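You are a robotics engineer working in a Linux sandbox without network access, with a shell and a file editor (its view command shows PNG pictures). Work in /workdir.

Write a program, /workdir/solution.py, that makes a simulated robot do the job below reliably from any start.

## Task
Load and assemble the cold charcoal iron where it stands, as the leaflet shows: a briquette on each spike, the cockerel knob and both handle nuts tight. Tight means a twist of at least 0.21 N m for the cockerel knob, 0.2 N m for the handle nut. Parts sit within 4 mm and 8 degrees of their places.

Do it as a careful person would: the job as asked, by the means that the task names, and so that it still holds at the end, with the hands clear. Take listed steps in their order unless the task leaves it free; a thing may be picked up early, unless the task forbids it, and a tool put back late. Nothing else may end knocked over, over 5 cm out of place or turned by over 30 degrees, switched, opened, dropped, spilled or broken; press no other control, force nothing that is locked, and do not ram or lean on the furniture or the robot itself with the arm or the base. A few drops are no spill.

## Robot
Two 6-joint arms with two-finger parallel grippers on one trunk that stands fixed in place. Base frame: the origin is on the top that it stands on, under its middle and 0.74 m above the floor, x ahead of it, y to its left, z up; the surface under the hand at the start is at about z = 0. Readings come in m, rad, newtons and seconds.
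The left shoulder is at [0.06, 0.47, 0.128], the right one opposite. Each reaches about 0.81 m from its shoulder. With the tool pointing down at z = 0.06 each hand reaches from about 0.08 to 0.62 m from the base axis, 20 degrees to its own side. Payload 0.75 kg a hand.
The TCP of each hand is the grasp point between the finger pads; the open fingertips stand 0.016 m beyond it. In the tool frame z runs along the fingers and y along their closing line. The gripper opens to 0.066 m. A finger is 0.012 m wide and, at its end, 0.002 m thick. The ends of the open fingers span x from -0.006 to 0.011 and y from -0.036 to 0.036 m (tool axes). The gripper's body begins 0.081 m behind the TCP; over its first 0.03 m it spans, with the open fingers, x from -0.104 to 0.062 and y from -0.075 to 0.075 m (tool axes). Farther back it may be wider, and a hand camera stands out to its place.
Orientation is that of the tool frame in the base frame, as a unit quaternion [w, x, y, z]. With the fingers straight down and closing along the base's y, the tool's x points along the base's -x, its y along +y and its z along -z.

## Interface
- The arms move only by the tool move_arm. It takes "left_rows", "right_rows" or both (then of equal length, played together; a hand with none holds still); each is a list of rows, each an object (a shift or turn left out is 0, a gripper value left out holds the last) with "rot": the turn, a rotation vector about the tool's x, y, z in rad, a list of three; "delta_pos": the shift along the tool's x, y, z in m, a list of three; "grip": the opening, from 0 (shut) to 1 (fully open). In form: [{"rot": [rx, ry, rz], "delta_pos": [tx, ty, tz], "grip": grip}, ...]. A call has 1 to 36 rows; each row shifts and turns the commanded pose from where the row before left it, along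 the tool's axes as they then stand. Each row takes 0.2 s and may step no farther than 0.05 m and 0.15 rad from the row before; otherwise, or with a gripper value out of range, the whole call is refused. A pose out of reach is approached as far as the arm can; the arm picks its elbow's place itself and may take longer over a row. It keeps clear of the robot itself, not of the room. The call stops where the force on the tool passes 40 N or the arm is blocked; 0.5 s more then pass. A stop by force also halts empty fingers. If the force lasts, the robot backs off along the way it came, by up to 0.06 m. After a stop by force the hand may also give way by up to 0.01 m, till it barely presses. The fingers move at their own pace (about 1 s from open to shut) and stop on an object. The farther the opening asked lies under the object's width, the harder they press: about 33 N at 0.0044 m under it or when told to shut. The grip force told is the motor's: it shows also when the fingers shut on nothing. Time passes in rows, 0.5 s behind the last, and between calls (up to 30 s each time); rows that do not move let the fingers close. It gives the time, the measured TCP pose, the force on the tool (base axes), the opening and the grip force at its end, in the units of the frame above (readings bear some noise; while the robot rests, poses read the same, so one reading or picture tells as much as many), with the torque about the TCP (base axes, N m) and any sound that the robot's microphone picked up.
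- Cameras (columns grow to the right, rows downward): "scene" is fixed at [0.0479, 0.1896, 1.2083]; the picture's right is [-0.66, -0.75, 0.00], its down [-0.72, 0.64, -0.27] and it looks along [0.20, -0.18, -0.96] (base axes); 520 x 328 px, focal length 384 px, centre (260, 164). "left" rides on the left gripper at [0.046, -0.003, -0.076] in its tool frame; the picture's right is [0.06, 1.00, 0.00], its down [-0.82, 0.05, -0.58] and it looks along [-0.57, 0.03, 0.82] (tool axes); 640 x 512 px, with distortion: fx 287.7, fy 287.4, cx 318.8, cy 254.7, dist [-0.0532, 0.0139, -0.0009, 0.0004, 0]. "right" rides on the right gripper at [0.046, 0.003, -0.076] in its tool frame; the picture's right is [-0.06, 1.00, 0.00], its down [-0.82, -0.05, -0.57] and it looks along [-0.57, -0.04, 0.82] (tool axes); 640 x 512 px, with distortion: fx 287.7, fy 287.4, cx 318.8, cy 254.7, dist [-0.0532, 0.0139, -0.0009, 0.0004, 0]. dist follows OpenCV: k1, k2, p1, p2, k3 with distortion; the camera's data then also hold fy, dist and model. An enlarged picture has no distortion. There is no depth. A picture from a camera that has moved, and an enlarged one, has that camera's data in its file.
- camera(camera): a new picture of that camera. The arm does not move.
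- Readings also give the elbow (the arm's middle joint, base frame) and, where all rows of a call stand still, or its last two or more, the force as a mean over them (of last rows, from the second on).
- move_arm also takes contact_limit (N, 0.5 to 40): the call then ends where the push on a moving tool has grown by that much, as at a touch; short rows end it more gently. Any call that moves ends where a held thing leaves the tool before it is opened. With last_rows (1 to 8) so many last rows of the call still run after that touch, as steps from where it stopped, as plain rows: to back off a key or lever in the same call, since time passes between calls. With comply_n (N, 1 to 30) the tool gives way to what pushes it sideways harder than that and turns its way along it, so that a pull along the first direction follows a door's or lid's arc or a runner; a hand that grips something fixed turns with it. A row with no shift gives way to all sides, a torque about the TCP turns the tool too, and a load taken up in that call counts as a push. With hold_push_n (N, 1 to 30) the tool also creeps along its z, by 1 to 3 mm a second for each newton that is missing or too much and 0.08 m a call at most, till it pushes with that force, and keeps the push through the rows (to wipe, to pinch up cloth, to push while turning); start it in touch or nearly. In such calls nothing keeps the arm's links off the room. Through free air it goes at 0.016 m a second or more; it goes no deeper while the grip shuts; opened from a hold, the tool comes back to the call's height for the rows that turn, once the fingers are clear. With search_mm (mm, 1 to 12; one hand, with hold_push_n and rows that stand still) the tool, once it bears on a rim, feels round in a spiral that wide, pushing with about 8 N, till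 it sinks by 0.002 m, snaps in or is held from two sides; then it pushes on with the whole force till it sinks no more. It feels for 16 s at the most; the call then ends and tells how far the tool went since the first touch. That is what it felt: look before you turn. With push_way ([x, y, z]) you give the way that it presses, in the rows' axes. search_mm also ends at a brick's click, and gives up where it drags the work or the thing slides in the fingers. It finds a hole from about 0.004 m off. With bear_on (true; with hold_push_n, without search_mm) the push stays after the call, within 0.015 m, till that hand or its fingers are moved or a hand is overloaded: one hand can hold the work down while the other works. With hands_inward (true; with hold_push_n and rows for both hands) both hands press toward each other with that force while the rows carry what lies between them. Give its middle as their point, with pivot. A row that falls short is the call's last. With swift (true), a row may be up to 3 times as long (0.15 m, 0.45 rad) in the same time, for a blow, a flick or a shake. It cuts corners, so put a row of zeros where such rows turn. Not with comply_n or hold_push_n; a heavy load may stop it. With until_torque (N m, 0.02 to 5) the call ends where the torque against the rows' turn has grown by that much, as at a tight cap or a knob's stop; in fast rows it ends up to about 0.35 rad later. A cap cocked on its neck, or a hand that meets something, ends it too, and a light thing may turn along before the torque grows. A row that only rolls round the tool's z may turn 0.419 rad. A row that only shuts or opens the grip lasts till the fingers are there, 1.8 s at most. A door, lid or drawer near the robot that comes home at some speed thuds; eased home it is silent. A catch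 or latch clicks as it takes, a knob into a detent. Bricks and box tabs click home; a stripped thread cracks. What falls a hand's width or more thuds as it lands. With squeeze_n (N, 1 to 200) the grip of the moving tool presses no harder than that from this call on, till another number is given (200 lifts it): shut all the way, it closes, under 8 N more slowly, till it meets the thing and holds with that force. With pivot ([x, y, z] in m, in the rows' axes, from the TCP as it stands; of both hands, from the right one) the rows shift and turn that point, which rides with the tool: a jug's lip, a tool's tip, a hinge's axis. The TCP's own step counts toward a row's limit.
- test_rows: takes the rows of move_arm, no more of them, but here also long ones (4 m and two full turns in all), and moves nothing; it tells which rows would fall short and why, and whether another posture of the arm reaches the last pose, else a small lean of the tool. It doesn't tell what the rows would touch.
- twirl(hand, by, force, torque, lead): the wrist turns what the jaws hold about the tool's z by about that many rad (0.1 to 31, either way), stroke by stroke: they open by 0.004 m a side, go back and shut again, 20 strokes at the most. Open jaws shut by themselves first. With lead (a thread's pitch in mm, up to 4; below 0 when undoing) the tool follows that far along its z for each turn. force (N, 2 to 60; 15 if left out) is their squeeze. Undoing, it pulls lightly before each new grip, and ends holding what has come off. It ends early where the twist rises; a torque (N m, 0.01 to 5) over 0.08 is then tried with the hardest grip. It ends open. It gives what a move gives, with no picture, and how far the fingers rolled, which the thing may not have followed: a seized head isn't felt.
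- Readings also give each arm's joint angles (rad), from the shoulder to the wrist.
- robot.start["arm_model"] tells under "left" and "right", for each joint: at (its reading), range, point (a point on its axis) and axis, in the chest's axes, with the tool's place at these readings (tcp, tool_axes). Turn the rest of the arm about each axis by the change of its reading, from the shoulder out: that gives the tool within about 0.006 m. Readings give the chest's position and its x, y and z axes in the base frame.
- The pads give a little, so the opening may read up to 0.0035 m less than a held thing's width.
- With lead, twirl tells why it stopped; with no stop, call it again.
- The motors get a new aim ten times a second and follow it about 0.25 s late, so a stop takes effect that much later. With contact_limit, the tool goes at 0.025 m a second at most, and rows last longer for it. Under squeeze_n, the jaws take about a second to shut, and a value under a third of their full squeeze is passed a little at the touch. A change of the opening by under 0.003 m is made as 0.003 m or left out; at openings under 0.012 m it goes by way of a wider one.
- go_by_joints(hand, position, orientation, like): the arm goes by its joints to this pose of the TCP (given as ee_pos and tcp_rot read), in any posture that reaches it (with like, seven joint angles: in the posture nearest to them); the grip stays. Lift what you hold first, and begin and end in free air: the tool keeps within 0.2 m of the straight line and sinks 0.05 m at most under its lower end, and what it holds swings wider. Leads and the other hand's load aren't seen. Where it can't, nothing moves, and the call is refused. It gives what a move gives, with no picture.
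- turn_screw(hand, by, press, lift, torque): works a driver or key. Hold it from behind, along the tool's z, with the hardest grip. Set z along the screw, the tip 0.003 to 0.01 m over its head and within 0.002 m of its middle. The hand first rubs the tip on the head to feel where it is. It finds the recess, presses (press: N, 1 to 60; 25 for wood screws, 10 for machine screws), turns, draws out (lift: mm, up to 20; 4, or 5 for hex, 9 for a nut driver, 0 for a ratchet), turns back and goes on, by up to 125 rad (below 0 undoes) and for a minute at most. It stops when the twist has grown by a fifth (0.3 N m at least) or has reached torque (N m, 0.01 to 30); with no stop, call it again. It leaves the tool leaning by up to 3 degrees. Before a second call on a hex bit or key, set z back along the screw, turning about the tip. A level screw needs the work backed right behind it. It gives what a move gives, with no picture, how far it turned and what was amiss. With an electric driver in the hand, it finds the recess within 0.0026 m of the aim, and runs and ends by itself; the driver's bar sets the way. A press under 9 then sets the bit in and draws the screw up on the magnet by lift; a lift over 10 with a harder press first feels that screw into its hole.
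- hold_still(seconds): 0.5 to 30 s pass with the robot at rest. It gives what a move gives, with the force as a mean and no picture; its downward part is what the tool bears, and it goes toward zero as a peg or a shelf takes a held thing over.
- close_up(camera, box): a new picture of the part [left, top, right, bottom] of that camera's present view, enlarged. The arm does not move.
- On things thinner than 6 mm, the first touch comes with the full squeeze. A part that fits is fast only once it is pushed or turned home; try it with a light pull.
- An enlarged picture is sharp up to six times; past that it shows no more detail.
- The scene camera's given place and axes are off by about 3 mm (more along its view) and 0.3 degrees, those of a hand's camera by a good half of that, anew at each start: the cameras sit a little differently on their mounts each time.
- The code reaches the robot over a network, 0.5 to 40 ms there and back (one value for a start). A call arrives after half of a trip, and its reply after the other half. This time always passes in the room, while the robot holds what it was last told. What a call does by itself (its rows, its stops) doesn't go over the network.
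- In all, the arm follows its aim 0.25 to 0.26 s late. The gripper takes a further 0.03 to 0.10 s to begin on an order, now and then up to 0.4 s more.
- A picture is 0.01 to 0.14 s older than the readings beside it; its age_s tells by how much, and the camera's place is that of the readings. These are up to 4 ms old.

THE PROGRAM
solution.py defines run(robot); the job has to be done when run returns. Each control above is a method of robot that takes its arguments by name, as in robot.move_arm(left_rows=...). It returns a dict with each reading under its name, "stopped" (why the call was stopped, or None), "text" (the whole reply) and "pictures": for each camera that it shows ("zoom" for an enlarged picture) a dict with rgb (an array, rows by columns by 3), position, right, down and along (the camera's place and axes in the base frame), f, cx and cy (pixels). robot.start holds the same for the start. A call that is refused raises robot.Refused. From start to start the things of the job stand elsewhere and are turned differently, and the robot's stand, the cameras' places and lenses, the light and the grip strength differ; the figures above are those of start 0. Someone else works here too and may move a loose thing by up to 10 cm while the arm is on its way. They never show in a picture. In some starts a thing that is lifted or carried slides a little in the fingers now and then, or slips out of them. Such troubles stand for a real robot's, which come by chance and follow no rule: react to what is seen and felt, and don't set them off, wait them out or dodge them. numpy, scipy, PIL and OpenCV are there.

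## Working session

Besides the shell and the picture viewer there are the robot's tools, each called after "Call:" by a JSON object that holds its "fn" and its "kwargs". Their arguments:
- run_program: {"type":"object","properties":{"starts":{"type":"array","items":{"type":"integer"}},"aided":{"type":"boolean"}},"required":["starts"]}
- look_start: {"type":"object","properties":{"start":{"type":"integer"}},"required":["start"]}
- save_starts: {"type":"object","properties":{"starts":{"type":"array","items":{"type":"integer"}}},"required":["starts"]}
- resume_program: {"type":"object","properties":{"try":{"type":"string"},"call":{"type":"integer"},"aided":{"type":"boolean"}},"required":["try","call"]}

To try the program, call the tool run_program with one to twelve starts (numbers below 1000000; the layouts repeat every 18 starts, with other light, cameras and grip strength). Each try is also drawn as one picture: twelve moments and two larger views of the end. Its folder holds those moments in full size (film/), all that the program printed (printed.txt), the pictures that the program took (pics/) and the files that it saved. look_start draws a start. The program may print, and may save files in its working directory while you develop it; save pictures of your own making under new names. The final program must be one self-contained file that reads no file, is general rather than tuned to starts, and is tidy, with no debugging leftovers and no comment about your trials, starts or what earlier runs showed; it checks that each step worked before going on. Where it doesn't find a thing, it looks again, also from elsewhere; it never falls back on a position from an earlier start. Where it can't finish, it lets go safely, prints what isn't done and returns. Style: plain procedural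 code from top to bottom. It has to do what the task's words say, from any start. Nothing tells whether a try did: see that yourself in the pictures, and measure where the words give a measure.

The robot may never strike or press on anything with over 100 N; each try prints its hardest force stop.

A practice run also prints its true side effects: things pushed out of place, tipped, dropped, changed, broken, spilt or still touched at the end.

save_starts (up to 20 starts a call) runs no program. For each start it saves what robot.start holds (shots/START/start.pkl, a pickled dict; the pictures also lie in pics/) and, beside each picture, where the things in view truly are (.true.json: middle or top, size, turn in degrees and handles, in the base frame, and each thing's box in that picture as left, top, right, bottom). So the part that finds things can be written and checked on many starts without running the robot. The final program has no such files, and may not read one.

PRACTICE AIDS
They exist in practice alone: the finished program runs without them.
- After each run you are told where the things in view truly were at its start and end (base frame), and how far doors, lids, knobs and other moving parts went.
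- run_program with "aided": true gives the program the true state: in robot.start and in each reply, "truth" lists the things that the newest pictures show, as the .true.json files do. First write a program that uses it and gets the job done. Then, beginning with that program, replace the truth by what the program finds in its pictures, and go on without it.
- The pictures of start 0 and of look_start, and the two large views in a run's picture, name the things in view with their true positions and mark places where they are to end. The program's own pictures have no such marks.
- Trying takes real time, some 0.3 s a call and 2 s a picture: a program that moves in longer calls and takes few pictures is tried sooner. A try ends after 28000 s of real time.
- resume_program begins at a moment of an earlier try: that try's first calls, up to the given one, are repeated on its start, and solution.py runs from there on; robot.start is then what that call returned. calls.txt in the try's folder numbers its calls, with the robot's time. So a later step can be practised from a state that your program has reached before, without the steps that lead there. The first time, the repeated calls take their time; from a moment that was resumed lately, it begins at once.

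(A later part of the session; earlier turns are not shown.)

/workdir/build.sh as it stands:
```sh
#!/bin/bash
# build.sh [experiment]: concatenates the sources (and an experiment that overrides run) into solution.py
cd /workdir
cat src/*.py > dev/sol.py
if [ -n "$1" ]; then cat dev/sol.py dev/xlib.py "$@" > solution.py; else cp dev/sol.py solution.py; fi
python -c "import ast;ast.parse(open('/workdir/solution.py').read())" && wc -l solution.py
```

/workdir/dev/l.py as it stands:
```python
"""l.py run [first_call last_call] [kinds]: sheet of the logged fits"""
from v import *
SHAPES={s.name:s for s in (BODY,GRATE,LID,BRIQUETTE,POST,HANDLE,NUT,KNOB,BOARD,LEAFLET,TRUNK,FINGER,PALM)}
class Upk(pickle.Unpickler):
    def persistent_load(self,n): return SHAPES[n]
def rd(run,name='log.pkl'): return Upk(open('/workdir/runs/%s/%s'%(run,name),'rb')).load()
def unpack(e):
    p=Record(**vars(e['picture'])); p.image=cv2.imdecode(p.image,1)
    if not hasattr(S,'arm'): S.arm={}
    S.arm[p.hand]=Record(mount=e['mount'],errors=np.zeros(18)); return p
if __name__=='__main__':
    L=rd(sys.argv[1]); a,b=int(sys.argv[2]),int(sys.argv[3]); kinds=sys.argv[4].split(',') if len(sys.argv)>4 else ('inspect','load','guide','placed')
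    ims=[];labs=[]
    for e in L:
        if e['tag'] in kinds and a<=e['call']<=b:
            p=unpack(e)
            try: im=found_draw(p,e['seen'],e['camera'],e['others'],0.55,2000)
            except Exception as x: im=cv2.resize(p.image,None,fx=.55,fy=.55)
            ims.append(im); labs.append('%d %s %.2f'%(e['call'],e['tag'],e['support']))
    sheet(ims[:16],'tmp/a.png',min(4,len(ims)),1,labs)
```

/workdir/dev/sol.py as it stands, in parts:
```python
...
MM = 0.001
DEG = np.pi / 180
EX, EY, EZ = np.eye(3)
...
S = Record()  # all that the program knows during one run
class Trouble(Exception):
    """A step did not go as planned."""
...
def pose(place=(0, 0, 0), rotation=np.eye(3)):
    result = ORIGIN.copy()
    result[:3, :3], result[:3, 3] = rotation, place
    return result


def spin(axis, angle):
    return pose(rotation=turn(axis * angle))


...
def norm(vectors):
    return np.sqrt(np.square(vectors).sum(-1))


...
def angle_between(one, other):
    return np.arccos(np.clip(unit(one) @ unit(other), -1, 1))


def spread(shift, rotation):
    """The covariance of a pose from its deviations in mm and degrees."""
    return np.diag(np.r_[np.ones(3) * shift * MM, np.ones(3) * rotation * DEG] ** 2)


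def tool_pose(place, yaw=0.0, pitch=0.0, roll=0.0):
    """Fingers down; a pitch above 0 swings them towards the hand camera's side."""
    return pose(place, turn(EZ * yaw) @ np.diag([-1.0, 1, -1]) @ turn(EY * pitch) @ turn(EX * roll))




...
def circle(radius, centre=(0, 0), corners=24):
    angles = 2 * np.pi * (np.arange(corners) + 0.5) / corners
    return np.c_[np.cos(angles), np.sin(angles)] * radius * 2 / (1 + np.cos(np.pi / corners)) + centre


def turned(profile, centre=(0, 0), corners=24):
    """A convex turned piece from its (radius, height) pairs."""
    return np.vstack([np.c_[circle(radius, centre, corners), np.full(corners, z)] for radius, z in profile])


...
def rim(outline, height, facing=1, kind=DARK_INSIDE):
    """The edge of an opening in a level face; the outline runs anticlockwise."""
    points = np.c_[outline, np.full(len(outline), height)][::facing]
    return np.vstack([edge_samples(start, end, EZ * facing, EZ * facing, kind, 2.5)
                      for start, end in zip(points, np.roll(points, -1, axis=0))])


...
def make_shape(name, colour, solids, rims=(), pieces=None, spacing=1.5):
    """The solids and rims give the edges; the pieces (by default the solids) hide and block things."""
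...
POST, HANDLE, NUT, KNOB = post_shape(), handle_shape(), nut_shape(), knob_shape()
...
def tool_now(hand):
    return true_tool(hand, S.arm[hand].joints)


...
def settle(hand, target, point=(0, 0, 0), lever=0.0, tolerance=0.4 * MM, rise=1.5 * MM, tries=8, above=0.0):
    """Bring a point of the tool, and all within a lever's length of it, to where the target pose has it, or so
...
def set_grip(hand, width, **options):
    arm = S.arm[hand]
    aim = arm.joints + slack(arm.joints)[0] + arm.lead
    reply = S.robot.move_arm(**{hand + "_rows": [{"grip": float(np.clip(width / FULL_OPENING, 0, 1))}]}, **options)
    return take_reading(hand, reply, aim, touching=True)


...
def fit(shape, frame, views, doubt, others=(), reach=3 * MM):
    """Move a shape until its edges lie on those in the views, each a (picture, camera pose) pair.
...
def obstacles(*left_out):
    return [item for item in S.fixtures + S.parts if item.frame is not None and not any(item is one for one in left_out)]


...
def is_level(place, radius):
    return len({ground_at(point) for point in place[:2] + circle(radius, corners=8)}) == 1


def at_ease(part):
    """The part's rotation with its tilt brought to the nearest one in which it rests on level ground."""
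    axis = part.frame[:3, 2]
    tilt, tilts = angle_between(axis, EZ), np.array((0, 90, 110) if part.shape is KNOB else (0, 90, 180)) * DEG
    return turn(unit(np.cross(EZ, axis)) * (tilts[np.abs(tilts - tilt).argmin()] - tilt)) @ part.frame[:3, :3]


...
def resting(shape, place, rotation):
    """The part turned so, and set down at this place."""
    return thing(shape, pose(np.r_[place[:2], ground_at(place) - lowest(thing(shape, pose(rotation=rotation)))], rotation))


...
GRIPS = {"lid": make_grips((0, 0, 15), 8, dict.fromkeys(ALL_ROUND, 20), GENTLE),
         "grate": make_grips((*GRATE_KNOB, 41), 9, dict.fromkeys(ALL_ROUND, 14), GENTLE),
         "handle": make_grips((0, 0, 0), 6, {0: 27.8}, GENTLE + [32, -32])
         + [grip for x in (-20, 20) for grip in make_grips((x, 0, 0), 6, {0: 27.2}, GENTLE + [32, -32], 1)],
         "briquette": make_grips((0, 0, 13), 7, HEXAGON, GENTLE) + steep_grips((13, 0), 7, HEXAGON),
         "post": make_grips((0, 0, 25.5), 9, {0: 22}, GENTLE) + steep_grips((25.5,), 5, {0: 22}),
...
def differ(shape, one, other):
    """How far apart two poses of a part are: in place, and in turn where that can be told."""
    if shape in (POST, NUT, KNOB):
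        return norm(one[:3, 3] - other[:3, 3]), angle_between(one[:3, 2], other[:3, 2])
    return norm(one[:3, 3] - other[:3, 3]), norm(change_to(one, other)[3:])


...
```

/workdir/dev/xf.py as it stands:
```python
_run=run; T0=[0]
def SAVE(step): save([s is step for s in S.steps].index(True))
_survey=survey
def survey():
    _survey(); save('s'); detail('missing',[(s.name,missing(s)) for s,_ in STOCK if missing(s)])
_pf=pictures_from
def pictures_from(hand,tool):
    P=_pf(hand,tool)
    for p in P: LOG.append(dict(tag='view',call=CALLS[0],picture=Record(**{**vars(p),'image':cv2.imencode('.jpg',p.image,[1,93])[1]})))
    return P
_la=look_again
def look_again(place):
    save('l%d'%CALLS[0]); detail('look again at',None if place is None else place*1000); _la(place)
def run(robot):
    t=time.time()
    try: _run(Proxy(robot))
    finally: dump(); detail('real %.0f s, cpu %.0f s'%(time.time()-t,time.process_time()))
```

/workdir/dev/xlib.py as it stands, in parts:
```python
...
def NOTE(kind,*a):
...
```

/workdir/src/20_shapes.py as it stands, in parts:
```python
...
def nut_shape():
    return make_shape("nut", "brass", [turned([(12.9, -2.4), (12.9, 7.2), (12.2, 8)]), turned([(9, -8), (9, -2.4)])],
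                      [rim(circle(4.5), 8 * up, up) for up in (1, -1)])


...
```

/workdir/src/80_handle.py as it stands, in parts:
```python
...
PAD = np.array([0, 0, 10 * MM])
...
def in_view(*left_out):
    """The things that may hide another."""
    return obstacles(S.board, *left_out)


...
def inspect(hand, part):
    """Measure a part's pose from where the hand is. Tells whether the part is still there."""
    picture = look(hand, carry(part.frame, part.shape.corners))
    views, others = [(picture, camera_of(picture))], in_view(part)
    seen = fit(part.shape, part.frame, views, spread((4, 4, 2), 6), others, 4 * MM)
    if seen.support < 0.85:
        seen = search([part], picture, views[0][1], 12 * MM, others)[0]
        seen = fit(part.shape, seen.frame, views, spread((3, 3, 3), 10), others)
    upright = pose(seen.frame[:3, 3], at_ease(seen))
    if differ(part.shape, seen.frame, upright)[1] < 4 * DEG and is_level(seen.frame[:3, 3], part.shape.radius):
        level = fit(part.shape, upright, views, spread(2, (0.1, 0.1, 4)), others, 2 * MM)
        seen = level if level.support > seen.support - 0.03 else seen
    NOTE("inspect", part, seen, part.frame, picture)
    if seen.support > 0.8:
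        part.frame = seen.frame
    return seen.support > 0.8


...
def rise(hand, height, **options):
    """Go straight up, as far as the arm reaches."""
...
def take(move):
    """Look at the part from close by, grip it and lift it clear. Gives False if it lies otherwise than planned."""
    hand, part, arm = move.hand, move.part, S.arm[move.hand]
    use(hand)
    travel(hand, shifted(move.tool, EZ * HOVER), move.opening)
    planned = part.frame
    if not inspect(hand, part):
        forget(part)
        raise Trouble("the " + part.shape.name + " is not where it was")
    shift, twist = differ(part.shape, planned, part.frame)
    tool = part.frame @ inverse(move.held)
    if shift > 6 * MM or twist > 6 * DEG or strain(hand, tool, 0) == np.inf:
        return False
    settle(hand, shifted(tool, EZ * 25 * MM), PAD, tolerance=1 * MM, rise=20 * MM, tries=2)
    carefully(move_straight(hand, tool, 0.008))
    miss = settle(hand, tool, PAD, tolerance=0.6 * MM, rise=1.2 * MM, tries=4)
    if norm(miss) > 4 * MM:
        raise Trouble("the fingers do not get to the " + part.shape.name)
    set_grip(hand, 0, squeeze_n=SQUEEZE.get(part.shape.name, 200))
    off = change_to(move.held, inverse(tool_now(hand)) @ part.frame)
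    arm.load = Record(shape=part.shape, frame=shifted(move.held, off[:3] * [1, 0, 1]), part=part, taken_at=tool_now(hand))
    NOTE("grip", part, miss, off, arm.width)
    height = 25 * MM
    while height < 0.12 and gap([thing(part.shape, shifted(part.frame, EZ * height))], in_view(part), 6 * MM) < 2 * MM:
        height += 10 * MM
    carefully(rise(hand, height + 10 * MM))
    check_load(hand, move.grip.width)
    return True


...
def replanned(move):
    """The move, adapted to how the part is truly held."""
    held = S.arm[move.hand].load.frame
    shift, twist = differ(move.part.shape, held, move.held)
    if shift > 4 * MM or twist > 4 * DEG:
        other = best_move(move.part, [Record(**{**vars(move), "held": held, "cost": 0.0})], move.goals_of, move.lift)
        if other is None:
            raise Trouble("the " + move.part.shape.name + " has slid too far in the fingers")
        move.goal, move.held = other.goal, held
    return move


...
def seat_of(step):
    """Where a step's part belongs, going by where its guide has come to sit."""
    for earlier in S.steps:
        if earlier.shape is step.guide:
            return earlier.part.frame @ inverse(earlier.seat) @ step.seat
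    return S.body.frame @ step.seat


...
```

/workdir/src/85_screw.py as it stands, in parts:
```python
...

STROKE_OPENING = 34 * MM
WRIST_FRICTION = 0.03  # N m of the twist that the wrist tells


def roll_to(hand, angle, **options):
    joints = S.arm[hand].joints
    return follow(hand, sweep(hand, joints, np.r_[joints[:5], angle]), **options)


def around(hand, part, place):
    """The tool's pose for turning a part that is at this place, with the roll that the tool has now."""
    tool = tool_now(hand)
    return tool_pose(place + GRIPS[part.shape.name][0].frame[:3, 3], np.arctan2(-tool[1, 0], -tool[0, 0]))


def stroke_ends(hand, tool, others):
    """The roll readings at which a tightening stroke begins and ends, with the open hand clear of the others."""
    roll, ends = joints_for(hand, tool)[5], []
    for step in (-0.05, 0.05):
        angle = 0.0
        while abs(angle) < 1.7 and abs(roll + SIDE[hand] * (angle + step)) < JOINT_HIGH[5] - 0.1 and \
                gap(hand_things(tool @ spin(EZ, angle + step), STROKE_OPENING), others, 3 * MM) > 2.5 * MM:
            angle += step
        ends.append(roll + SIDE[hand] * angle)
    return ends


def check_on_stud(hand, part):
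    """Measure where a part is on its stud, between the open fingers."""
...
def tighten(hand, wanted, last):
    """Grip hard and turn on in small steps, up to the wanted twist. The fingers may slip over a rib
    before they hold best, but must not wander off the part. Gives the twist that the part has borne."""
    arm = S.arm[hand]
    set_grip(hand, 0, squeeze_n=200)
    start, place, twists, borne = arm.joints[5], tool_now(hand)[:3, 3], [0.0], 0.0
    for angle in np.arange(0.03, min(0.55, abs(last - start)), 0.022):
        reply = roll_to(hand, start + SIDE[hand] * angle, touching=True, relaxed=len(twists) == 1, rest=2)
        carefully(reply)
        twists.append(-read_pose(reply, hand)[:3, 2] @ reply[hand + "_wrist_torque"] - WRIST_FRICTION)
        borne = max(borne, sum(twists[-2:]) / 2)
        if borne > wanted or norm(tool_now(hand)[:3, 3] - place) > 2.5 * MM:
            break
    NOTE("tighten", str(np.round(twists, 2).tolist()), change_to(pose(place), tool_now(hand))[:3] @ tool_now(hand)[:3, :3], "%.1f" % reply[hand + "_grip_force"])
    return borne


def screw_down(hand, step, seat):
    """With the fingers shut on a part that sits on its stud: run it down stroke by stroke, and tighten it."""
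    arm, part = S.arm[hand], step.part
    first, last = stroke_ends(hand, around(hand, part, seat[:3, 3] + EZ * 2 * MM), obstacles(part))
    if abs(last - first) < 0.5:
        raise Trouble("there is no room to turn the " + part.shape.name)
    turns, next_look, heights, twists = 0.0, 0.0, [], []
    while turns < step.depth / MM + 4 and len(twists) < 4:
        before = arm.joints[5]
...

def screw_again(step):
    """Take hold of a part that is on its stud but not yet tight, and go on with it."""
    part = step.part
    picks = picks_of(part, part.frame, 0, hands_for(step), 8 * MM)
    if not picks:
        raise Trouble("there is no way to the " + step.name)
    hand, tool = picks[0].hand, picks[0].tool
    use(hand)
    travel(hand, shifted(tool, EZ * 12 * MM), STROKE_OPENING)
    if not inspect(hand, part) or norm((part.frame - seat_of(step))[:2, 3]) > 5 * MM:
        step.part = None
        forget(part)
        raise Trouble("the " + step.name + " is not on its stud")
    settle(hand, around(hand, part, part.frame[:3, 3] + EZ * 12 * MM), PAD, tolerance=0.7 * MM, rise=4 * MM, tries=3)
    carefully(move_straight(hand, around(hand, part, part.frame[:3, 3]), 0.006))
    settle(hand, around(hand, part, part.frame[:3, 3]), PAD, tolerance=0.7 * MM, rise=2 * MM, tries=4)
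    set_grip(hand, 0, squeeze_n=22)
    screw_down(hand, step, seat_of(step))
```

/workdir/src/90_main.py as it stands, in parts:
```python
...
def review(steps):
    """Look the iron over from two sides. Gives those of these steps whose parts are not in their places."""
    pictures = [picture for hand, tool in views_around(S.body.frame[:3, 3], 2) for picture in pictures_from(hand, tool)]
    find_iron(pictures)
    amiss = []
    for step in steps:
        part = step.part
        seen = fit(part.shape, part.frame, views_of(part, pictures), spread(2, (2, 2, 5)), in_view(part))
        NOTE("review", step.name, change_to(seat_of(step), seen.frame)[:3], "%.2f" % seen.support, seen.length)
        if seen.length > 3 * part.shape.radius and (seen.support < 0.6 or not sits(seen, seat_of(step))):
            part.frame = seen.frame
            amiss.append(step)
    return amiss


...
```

```bash
cd /workdir && awk '/checkpoint 7/,/checkpoint 8/' runs/028_start4/detail.txt | grep -v "turns\|STOPPED" | head -48 | cut -c1-150; for k in 0 1 4 8 10 14; do echo "== $k: entries $(grep -c '\] entry' runs/028_start$k/detail.txt) moves $(grep -c MOVE runs/028_start$k/detail.txt)"; grep '\] entry' runs/028_start$k/detail.txt | awk '{printf "%s ", $3} END {print ""}'; done
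```

```text
[321] checkpoint 7
[321] MOVE knob left pitch 125 cost 10.6 [507.  72.  23.] tilt 126 -> [440. 200.] tilt 110
[323] inspect knob [ 0.1 -0.5 -0.2 -0.4  0.   0.5] sup 0.98 len 273
[329] grip knob [-0.  -0.3 -0.7] [-0.3 -0.2  0.8  0.1 -0.  -0.1] 25.2
[331] load knob [-0.8  0.1  0.2  0.9  4.5  1.1] sup 0.97 len 209
[331] TROUBLE the knob has slid too far in the fingers
[337] checkpoint l337
[337] look again at [503.4  76.2  43.5]
[347] looked 0 []
[347] MOVE knob left pitch -140 cost 9.9 [508.  72.  24.] tilt 126 -> [440. 200.] tilt 110
[349] inspect knob [-0.7 -0.6  0.5  3.8  3.3 -2.8] sup 0.97 len 215
[357] grip knob [0.9 0.4 0.1] [-0.4  1.2  0.6 -0.3 -0.   0.2] 24.7
[359] load knob [ 0.5  0.2 -1.   0.2  1.2  0.6] sup 0.94 len 151
[361] load knob [-0.5  0.1  1.2  0.1 -2.   0.4] sup 0.98 len 158
[363] down knob [-1.3 -0.2 -0.1 -0.4  0.3 -0.3]
[365] MOVE knob left pitch 67 cost 9.9 [439. 200.  23.] tilt 110 -> [440. 260.] tilt 25
[367] inspect knob [-1.  -2.2  0.4 -0.2 -1.9  2.6] sup 0.98 len 236
[374] grip knob [0.  0.  1.2] [-0.6 -0.2 -0.6  0.1 -0.  -0.2] 25.2
[376] load knob [0.  0.2 0.4 0.  0.1 0.5] sup 0.98 len 240
[378] load knob [ 0.   0.  -0.  -0.1  0.1  0. ] sup 0.96 len 240
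[380] down knob [ 0.3  1.5 -1.1 -0.1  0.4  0.3]
[382] MOVE knob left pitch 0 cost 4.8 [440. 261.  16.] tilt 0 -> [160. -60.] tilt 0
[384] inspect knob [ 4.1  2.3 -0.6  0.8 -4.2 11.1] sup 0.96 len 244
[391] grip knob [-0.4  0.4  1. ] [ 0.1  0.7 -0.9 -0.1  0.   0. ] 24.5
[393] load knob [ 0.6  0.  -1.1 -1.3  0.   4.4] sup 0.92 len 230
[395] load knob [-0.1  0.3  0.3  0.2  1.7  6.3] sup 0.96 len 226
[397] down knob [ 0.1  0.6 -0.7 -0.1  0.   0.1]
[399] MOVE knob right pitch 0 cost 3.1 [160. -59.   8.] tilt 0 FINAL
[402] inspect knob [ 0.  -0.3  0.9  0.   0.  -4.3] sup 0.94 len 282
[409] grip knob [0.4 0.6 0.2] [-1.  -0.2 -0.1 -0.1 -0.  -0.1] 25.2
[411] load knob [ 0.5  0.2  0.7 -0.1  0.1 -0.5] sup 0.93 len 228
[413] guide lid [-0.3 -0.6  0.3 -0.1  0.  -0. ] sup 0.93 len 342
[415] load knob [-0.1  0.1 -0.  -0.2 -0.2  0.2] sup 0.96 len 228
[418] entry knob [ 0.1 -0.1  1.9] [ 0.3 -0.4 -5.9]
[419] load knob [-0.1 -0.1  0.1  0.2 -0.2  0.3] sup 0.94 len 227
[423] inspect knob [ 0.5  0.7 -0.4 -0.1 -0.1  1. ] sup 0.96 len 252
[442] inspect knob [ 0.3  0.2 -0.6 -0.1  0.1  3.8] sup 0.98 len 245
[459] inspect knob [ 0.1 -0.2 -0.3 -0.3 -0.1 -1.1] sup 0.97 len 267
[476] inspect knob [-0.  -0.1 -1.2 -0.  -0.4  1.2] sup 0.99 len 271
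[493] inspect knob [ 0.3  0.2 -0.9  0.1 -0.2 -0.8] sup 0.98 len 256
[513] inspect knob [-0.2  0.1 -1.2  0.1 -0.2 -1.2] sup 0.98 len 258
[530] inspect knob [-0.1 -0.  -0.7 -0.1 -0.1  1.4] sup 0.94 len 263
[544] inspect knob [ 0.2  0.3 -0.7 -0.1  0.1 14.8] sup 0.96 len 261
[563] tighten [0.0, 0.19, 0.23, 0.22, 0.21, 0.2, 0.16, 0.13, 0.12, 0.11, 0.11, 0.06, 0.09, 0.16, 0.17, 0.24, 0.25, 0.33, 0.3] [-1.  -0.2  0.7] 32.2
[565] checkpoint 8
== 0: entries 15 moves 18
grate briquette briquette briquette briquette briquette briquette briquette lid knob post post handle nut nut 
== 1: entries 15 moves 17
grate briquette briquette briquette briquette briquette briquette lid knob knob post post handle nut nut 
== 4: entries 14 moves 24
grate briquette briquette briquette briquette briquette briquette lid knob post post handle nut nut 
== 8: entries 17 moves 19
grate briquette briquette briquette briquette briquette briquette lid lid knob post post handle nut nut nut nut 
== 10: entries 14 moves 20
grate briquette briquette briquette briquette briquette briquette lid knob post post handle nut nut 
== 14: entries 14 moves 18
grate briquette briquette briquette briquette briquette briquette lid knob post post handle nut nut 
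```

```bash
cd /workdir && for k in 0 1 8; do echo "== $k"; grep -B2 -A3 '\] entry' runs/028_start$k/detail.txt | awk '/entry/{if($3==p && $3!="post" && ($3!="briquette" || 0)) show=1; p=$3} {print}' | grep -E "entry|seat" | cut -c1-110; done | awk '{print}' | grep -vE "seat (briq|post)" | head -70; grep MOVE runs/028_start4/detail.txt | cut -c1-120
```

```text
== 0
[110] entry grate [ 0.1 -0.1  0.1] [ 0.3  0.  -8.6]
[112] seat grate [ 0.8 -1.2 -0.4  0.1  0.1  0. ]
[129] entry briquette [-0.   0.4  1.4] [ 0.1 -1.4 -7.6]
[154] entry briquette [-0.2 -0.3 -1.4] [-0.5 -1.2 -7.8]
[174] entry briquette [ 0.1 -0.4  1.6] [-1.1 -1.6 -9. ]
[198] entry briquette [0.3 0.1 1.2] [ 0.6  0.2 -1.5]
[205] entry briquette [-0.2  0.  -2.1] [ 0.6 -0.6 -4.5]
[230] entry briquette [ 0.9 -1.3  0.6] [-1.7 -0.5 -9.2]
[259] entry briquette [ 0.1 -0.2  0.3] [ -1.5  -1.1 -11.7]
[300] entry lid [ 0.6 -1.6 -3.9] [-1.6  1.7 -8.4]
[302] seat lid [-0.4 -0.4 -0.3  0.2  0.1  0.2]
[365] entry knob [0.1 0.2 1.6] [-0.2 -0.7 -6.2]
[527] entry post [0.  0.2 2.8] [ 2.8  1.3 -5.7]
[555] entry post [0.2 0.1 0.5] [ 0.2  0.5 -4.9]
[579] entry handle [-0.2  0.1  1.3] [ 0.8  0.1 -7.3]
[581] seat handle [-0.5 -1.3 -0.2 -0.2  0.2  0.1]
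[624] entry nut [ 0.1 -0.9  4.8] [-0.1  0.4 -5.9]
[730] entry nut [-0.6  0.5  1.1] [ 0.4 -0.3 -4.8]
== 1
[109] entry grate [-0.7  0.7  2.6] [-0.2  0.8 -8.5]
[111] seat grate [-0.3  0.6 -0.5  0.1  0.1 -0. ]
[139] entry briquette [-1.4  0.2  1.2] [ 1.8 -0.4 -8.6]
[160] entry briquette [0.3 0.  1.5] [-1.4 -1.  -8.6]
[181] entry briquette [ 0.2 -0.4 -0. ] [-0.6 -0.5 -8.2]
[208] entry briquette [ 0.2  0.2 -0.9] [ 0.3  0.9 -5. ]
[227] entry briquette [ 0.3 -0.2  1.3] [ -0.3  -1.4 -10.9]
[243] entry briquette [0.2 0.2 2.5] [-1.  -1.2 -8.3]
[278] entry lid [-0.3 -0.1  0.9] [ -0.7   0.8 -11.4]
[280] seat lid [ 0.5 -0.  -0.2 -0.2  0.2  0.3]
[331] entry knob [0.  0.1 2.6] [1.  1.2 0.3]
[337] entry knob [-0.1  0.1 -0.2] [-1.1 -0.4 -5.2]
[505] entry post [0.5 0.2 0.1] [  0.6   1.4 -11.6]
[529] entry post [-0.1 -0.4  0.1] [ 0.6  0.5 -5.5]
[557] entry handle [-0.2  0.7  2.4] [-0.3 -0.8 -5.2]
[559] seat handle [-0.9 -0.6  0.3 -0.2  0.   0. ]
[604] entry nut [0.7 0.4 3.1] [-0.6 -0.2 -8.3]
[708] entry nut [-0.1 -0.4 -1.4] [-0.4 -0.4 -7.7]
== 8
[99] entry grate [ 0.1  0.  -1.4] [ -0.2   0.4 -10.4]
[101] seat grate [ 1.3 -0.2  0.2 -0.  -0.2 -0.1]
[131] entry briquette [-0.1 -1.2  1.7] [ -1.   -1.  -11.2]
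[156] entry briquette [ 0.3  0.4 -0.4] [-0.1 -0.4 -5.5]
[181] entry briquette [-0.4  0.   1.1] [-0.6 -1.5 -8.8]
[202] entry briquette [ 0.1 -0.2  1.5] [-0.6  0.4 -7.1]
[222] entry briquette [-0.   0.2  2.2] [ 0.4 -0.7 -8.2]
[257] entry briquette [ 0.1  0.3 -0.8] [-0.1 -0.4 -8.2]
[300] entry lid [ 0.3  1.  -1.1] [-0.5 -0.4 -2.3]
[311] entry lid [ 0.4 -0.2  3. ] [-0.4  0.7 -3.6]
[313] seat lid [ 0.1  0.6  0.2  0.1 -0.2  0. ]
[361] entry knob [-1.4  0.4  0.5] [-0.4 -0.2 -5.2]
[523] entry post [-0.3  0.1  0.9] [ 0.8 -0.8 -7.3]
[545] entry post [-0.1 -0.2 -1. ] [ 0.5  0.5 -8. ]
[572] entry handle [-0.1  0.5 -0.8] [ 0.5  0.2 -6. ]
[575] seat handle [-0.4 -0.1 -0.7  0.4 -0.3  0.1]
[628] entry nut [-0.8  1.  -3.2] [ 0.9 -1.7  0.5]
[638] entry nut [0.1 0.3 2.1] [ 0.3 -0.4 -1.1]
[650] entry nut [0.  0.2 2.5] [-0.2  0.8 -6.5]
[774] entry nut [-0.2  0.2  0.7] [-0.2  0.1 -7.3]
[86] MOVE grate left pitch -18 cost 0.8 [238. 204.   7.] tilt 0 FINAL
[111] MOVE briquette right pitch 0 cost 0.9 [ 256. -290.   29.] tilt 0 FINAL
[139] MOVE briquette right pitch -6 cost 1.7 [ 158. -233.   21.] tilt 0 FINAL
[165] MOVE briquette right pitch 12 cost 0.9 [ 115. -289.   21.] tilt 0 FINAL
[183] MOVE briquette right pitch 6 cost 0.6 [ 503. -285.   29.] tilt 0 FINAL
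[207] MOVE briquette right pitch 0 cost 0.4 [ 297. -378.   29.] tilt 0 FINAL
[229] MOVE briquette right pitch -62 cost 5.5 [ 183. -383.   14.] tilt 91 -> [ 300. -340.] tilt 5
[247] MOVE briquette right pitch 6 cost 0.4 [ 301. -340.   29.] tilt 0 FINAL
[287] MOVE lid left pitch 25 cost 3.0 [428. 191.   8.] tilt 0 FINAL
[321] MOVE knob left pitch 125 cost 10.6 [507.  72.  23.] tilt 126 -> [440. 200.] tilt 110
[347] MOVE knob left pitch -140 cost 9.9 [508.  72.  24.] tilt 126 -> [440. 200.] tilt 110
[365] MOVE knob left pitch 67 cost 9.9 [439. 200.  23.] tilt 110 -> [440. 260.] tilt 25
[382] MOVE knob left pitch 0 cost 4.8 [440. 261.  16.] tilt 0 -> [160. -60.] tilt 0
[399] MOVE knob right pitch 0 cost 3.1 [160. -59.   8.] tilt 0 FINAL
[565] MOVE post right pitch -25 cost 1.0 [ 458. -244.   36.] tilt 0 FINAL
[590] MOVE post right pitch -18 cost 0.8 [507. -55.  35.] tilt 0 FINAL
[614] MOVE handle right pitch 0 cost 1.0 [ 420. -386.   18.] tilt 1 FINAL
[645] MOVE nut right pitch 12 cost 6.2 [ 441. -175.   17.] tilt 0 -> [240.  80.] tilt 0
[662] MOVE nut left pitch 0 cost 3.5 [241.  78.  16.] tilt 0 FINAL
[666] MOVE nut left pitch 6 cost 6.7 [243.  79.  15.] tilt 14 -> [400. 240.] tilt 0
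[668] MOVE nut left pitch 0 cost 3.9 [242.  79.  15.] tilt 7 FINAL
[670] MOVE nut left pitch 0 cost 5.9 [240.  78.  16.] tilt 8 FINAL
[672] MOVE nut left pitch 0 cost 3.2 [242.  78.  18.] tilt 0 FINAL
[781] MOVE nut right pitch 0 cost 1.7 [ 317. -430.   16.] tilt 0 FINAL
```

```bash
cd /workdir && export OMP_NUM_THREADS=1 OPENBLAS_NUM_THREADS=1 && awk '/^\[64[5-9]|^\[6[5-8]/' runs/028_start4/detail.txt | cut -c1-130; python dev/l.py 028_start4 660 676 inspect
```

```text
[645] placed handle [-0.3  0.1 -0.9 -0.3  0.2  0.1] sup 0.97 len 368
[645] checkpoint 11
[645] MOVE nut right pitch 12 cost 6.2 [ 441. -175.   17.] tilt 0 -> [240.  80.] tilt 0
[647] inspect nut [-0.2 -0.5  2.1  0.3 -0.  -2.6] sup 0.93 len 194
[653] grip nut [ 0.5  0.1 -1. ] [ 0.4 -0.1  0.8 -0.2 -0.1 -0.1] 24.2
[655] load nut [-2.1  0.1  1.5  0.3 -5.7  0.5] sup 0.91 len 143
[658] load nut [-0.5 -0.1  0.6  0.1 -1.4  0.7] sup 0.93 len 142
[660] down nut [ 1.  -2.1 -0.8 -0.2 -0.2 -0.3]
[662] MOVE nut left pitch 0 cost 3.5 [241.  78.  16.] tilt 0 FINAL
[666] inspect nut [  2.1   1.   -1.    0.1 -14.   -1.7] sup 0.89 len 187
[666] MOVE nut left pitch 6 cost 6.7 [243.  79.  15.] tilt 14 -> [400. 240.] tilt 0
[668] inspect nut [-1.2  0.1  0.5  1.5  7.5 -1.6] sup 0.93 len 208
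[668] MOVE nut left pitch 0 cost 3.9 [242.  79.  15.] tilt 7 FINAL
[670] inspect nut [-1.9 -0.9  0.7 -4.6 14.  -0.5] sup 0.93 len 187
[670] MOVE nut left pitch 0 cost 5.9 [240.  78.  16.] tilt 8 FINAL
[672] inspect nut [ 2.   0.3  1.9  3.7 -7.5  1.4] sup 0.98 len 214
[672] MOVE nut left pitch 0 cost 3.2 [242.  78.  18.] tilt 0 FINAL
[674] inspect nut [-1.2  1.1 -0.   0.   0.  -0.1] sup 0.97 len 210
[682] grip nut [0.  0.2 0.8] [ 0.9  0.1  0.1 -0.   0.  -0.2] 25.0
[684] load nut [-0.1  0.2  0.5 -0.  -0.6  0.4] sup 0.98 len 175
[686] guide lid [-0.1  0.8  0.9 -0.1 -0.  -0.1] sup 0.96 len 372
[688] load nut [ 0.   0.  -0.1  0.   0.1  0.8] sup 0.98 len 174
```

View /workdir/tmp/a.png

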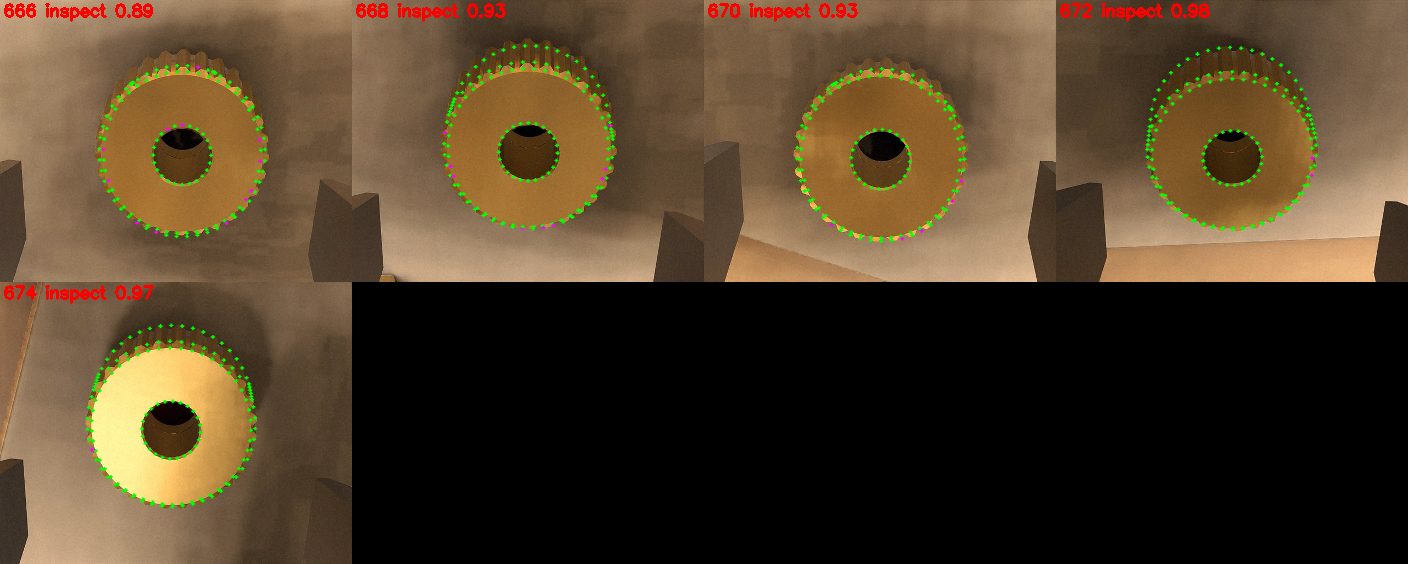

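```bash
cd /workdir && export OMP_NUM_THREADS=1 OPENBLAS_NUM_THREADS=1 && cat > dev/tb.py <<'E'
from l import *
import collections
B=collections.defaultdict(list); NUTS=[]
for k in (0,1,4,8,10,14):
    L=rd('028_start%d'%k); n,st=rd('028_start%d'%k,'ck_13.pkl'); S.board=st['board']
    for e in L:
        if e['tag']=='inspect' and e['seen'].frame[2,3]<0.05 and e['support']>0.85:
            t=e['seen']; r=resting(t.shape,t.frame[:3,3],at_ease(t)).frame
            if differ(t.shape,r,t.frame)[1]<4*DEG:
                B[t.shape.name].append((t.frame[2,3]-r[2,3])*1000)
                if t.shape is NUT: NUTS.append((e,r))
for n,v in B.items(): print(n,len(v),'%.2f +- %.2f'%(np.mean(v),np.std(v)))
for a,b,c in ((12.9,12.2,4.5),(13.05,12.35,4.5),(13.05,12.2,4.5),(12.9,12.35,4.5),(13.0,12.3,4.6),(13.1,12.4,4.6)):
    sh=make_shape("nut", "brass", [turned([(a, -2.4), (a, 7.2), (b, 8)]), turned([(9, -8), (9, -2.4)])],[rim(circle(c), 8 * up, up) for up in (1, -1)])
    z=[];s=[]
    for e,r in NUTS:
        p=unpack(e); f=fit(sh,e['seen'].frame,[(p,e['camera'])],spread(4,(0.1,0.1,4)),e['others'],2*MM); z.append((f.frame[2,3]-r[2,3])*1000); s.append(f.support)
    print(a,b,c,'z %.2f +- %.2f sup %.3f'%(np.mean(z),np.std(z),np.mean(s)))
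E
python dev/tb.py
```

```text
grate 6 -0.54 +- 1.50
briquette 41 0.32 +- 0.22
lid 6 -0.23 +- 0.32
knob 14 0.51 +- 0.71
post 13 0.31 +- 0.35
nut 21 2.27 +- 0.43
handle 6 -0.31 +- 0.35
12.9 12.2 4.5 z 2.34 +- 0.39 sup 0.957
13.05 12.35 4.5 z 1.04 +- 0.31 sup 0.960
13.05 12.2 4.5 z 1.83 +- 0.43 sup 0.943
12.9 12.35 4.5 z 1.42 +- 0.57 sup 0.972
13.0 12.3 4.6 z 1.41 +- 0.30 sup 0.958
13.1 12.4 4.6 z 0.54 +- 0.34 sup 0.959
```

```bash
cd /workdir && export OMP_NUM_THREADS=1 OPENBLAS_NUM_THREADS=1 && python - <<'E'
import re
def sub(f,a,b):
    s=open('src/'+f).read(); assert s.count(a)==1,(f,a,s.count(a)); open('src/'+f,'w').write(s.replace(a,b))
sub('20_shapes.py','turned([(12.9, -2.4), (12.9, 7.2), (12.2, 8)]), turned([(9, -8), (9, -2.4)])],\n                      [rim(circle(4.5), 8 * up','turned([(13.05, -2.4), (13.05, 7.2), (12.45, 8)]), turned([(9, -8), (9, -2.4)])],\n                      [rim(circle(4.55), 8 * up')
sub('80_handle.py','''upright)[1] < 4 * DEG and is_level(seen.frame[:3, 3], part.shape.radius):
        level = fit(part.shape, upright, views, spread(2, (0.1, 0.1, 4)), others, 2 * MM)''','''upright)[1] < 20 * DEG and is_level(seen.frame[:3, 3], part.shape.radius):
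        level = fit(part.shape, upright, views, spread(2, (0.1, 0.1, 4)), others)''')
sub('80_handle.py','''        if other is None:
            raise Trouble("the " + move.part.shape.name + " has slid too far in the fingers")
        move.goal, move.held = other.goal, held
''','''        if other:
            move.goal, move.held = other.goal, held
        elif move.final or twist > 10 * DEG:
            raise Trouble("the " + move.part.shape.name + " has slid too far in the fingers")
''')
sub('90_main.py','spread(2, (2, 2, 5)), in_view(part))','spread((2, 2, 0.5), (2, 2, 5)), in_view(part))')
s=open('src/85_screw.py').read()
a=s.index('def around('); b=s.index('def stroke_ends')
s=s[:a]+'''def around(hand, part, place):
    """The tool's pose for turning a part that is at this place, with the roll that the tool has now."""
    tool = tool_now(hand)
    return tool_pose(place + GRIPS[part.shape.name][0].frame[:3, 3], np.arctan2(-tool[1, 0], -tool[0, 0])) @ pose(-EX * PAD_MIDDLE)


'''+s[b:]
s=s.replace('STROKE_OPENING = 34 * MM\n','STROKE_OPENING = 34 * MM\nPAD_MIDDLE = 1.5 * MM  # along the tool\'s x\n')
s=s.replace("if borne > wanted or norm(tool_now(hand)[:3, 3] - place) > 2.5 * MM:","if borne > wanted or norm(tool_now(hand)[:3, 3] - place) > 3 * MM:")
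a=s.index('def screw_down('); b=s.index('def screw_again')
s=s[:a]+'''def centre_on(hand, part, seat):
    """Bring the open fingers round a part on its stud, a little low, as it will sink."""
    place = np.r_[part.frame[:2, 3], max(part.frame[2, 3] - 1 * MM, seat[2, 3] + 0.5 * MM)]
    settle(hand, around(hand, part, place), PAD, tolerance=0.7 * MM, rise=2 * MM, tries=4)


def screw_down(hand, step, seat):
    """With the fingers round a part that sits on its stud: run it down stroke by stroke, and tighten it."""
    arm, part = S.arm[hand], step.part
    first, last = stroke_ends(hand, around(hand, part, seat[:3, 3] + EZ * 2 * MM), obstacles(part))
    if abs(last - first) < 0.5:
        raise Trouble("there is no room to turn the " + part.shape.name)
    turns, next_look, heights, twists, is_home = 0.0, 0.0, [], [], False
    while turns < step.depth / MM + 4 and len(twists) < 8:
        before = arm.joints[5]
        if is_home:
            twists.append(tighten(hand, step.torque + 0.1, last))
            step.twist, resists = max(step.twist, twists[-1]), twists[-1] > 0.08
        else:
            set_grip(hand, 0, squeeze_n=22)
            resists = roll_to(hand, last, touching=True, until_torque=0.1)["stopped"]
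            part.frame = part.frame @ spin(EZ, -abs(arm.joints[5] - before))
        turns += abs(arm.joints[5] - before) / (2 * np.pi)
        set_grip(hand, STROKE_OPENING)
        if step.twist > step.torque + (0.08 if len(twists) < 3 else 0.06):
            break
        if resists or is_home:
            centre_on(hand, part, seat)
        if not is_home or abs(last - arm.joints[5]) < 0.5:
            roll_to(hand, first)
        if resists or is_home or turns > next_look:
            check_on_stud(hand, part)
            centre_on(hand, part, seat)
            height = part.frame[2, 3] - seat[2, 3]
            NOTE("turns %.2f" % turns, height)
            heights.append((turns, height))
            stays = any(turns - then > 1.5 and earlier - height < 0.5 * MM for then, earlier in heights)
            if stays and height > 3 * MM:
                raise Trouble("the " + part.shape.name + " does not go down its thread")
            next_look, is_home = turns + 0.8, height < 3 * MM and bool(resists or stays)
    rise(hand, 30 * MM)


'''+s[b:]
s=s.replace('''tries=4)
    set_grip(hand, 0, squeeze_n=22)
    screw_down(hand, step, seat_of(step))''','''tries=4)
    screw_down(hand, step, seat_of(step))''')
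open('src/85_screw.py','w').write(s)
E
cat > dev/tc.py <<'E'
from l import *
L=rd('028_start4'); n,st=rd('028_start4','ck_13.pkl'); S.board=st['board']
for e in L:
    if e['tag']=='inspect' and 660<e['call']<676:
        p=unpack(e); v=[(p,e['camera'])]; seen=fit(NUT,e['prior'],v,spread((4,4,2),6),e['others'],4*MM)
        up=pose(seen.frame[:3,3],at_ease(seen)); lv=fit(NUT,up,v,spread(2,(0.1,0.1,4)),e['others'])
        print(e['call'],'%.2f %.0f'%(seen.support,angle_between(seen.frame[:3,2],EZ)/DEG),'%.2f'%lv.support,lv.frame[:3,3]*1000)
E
python dev/tc.py
```

```text
666 0.92 13 0.98 [240.93  78.88  16.25]
668 0.98 4 0.98 [240.76  78.9   16.49]
670 0.95 9 0.97 [240.78  78.4   15.49]
672 0.98 3 0.99 [241.32  78.31  16.54]
674 0.99 1 0.99 [240.99  78.81  16.29]
```

```bash
cd /workdir && sed -i 's/turns - then > 1.5 and/turns - then > 1.9 and/' src/85_screw.py && ./build.sh dev/xf.py && python -m pyflakes dev/sol.py 2>/dev/null | head
```

```text
2022 solution.py
```

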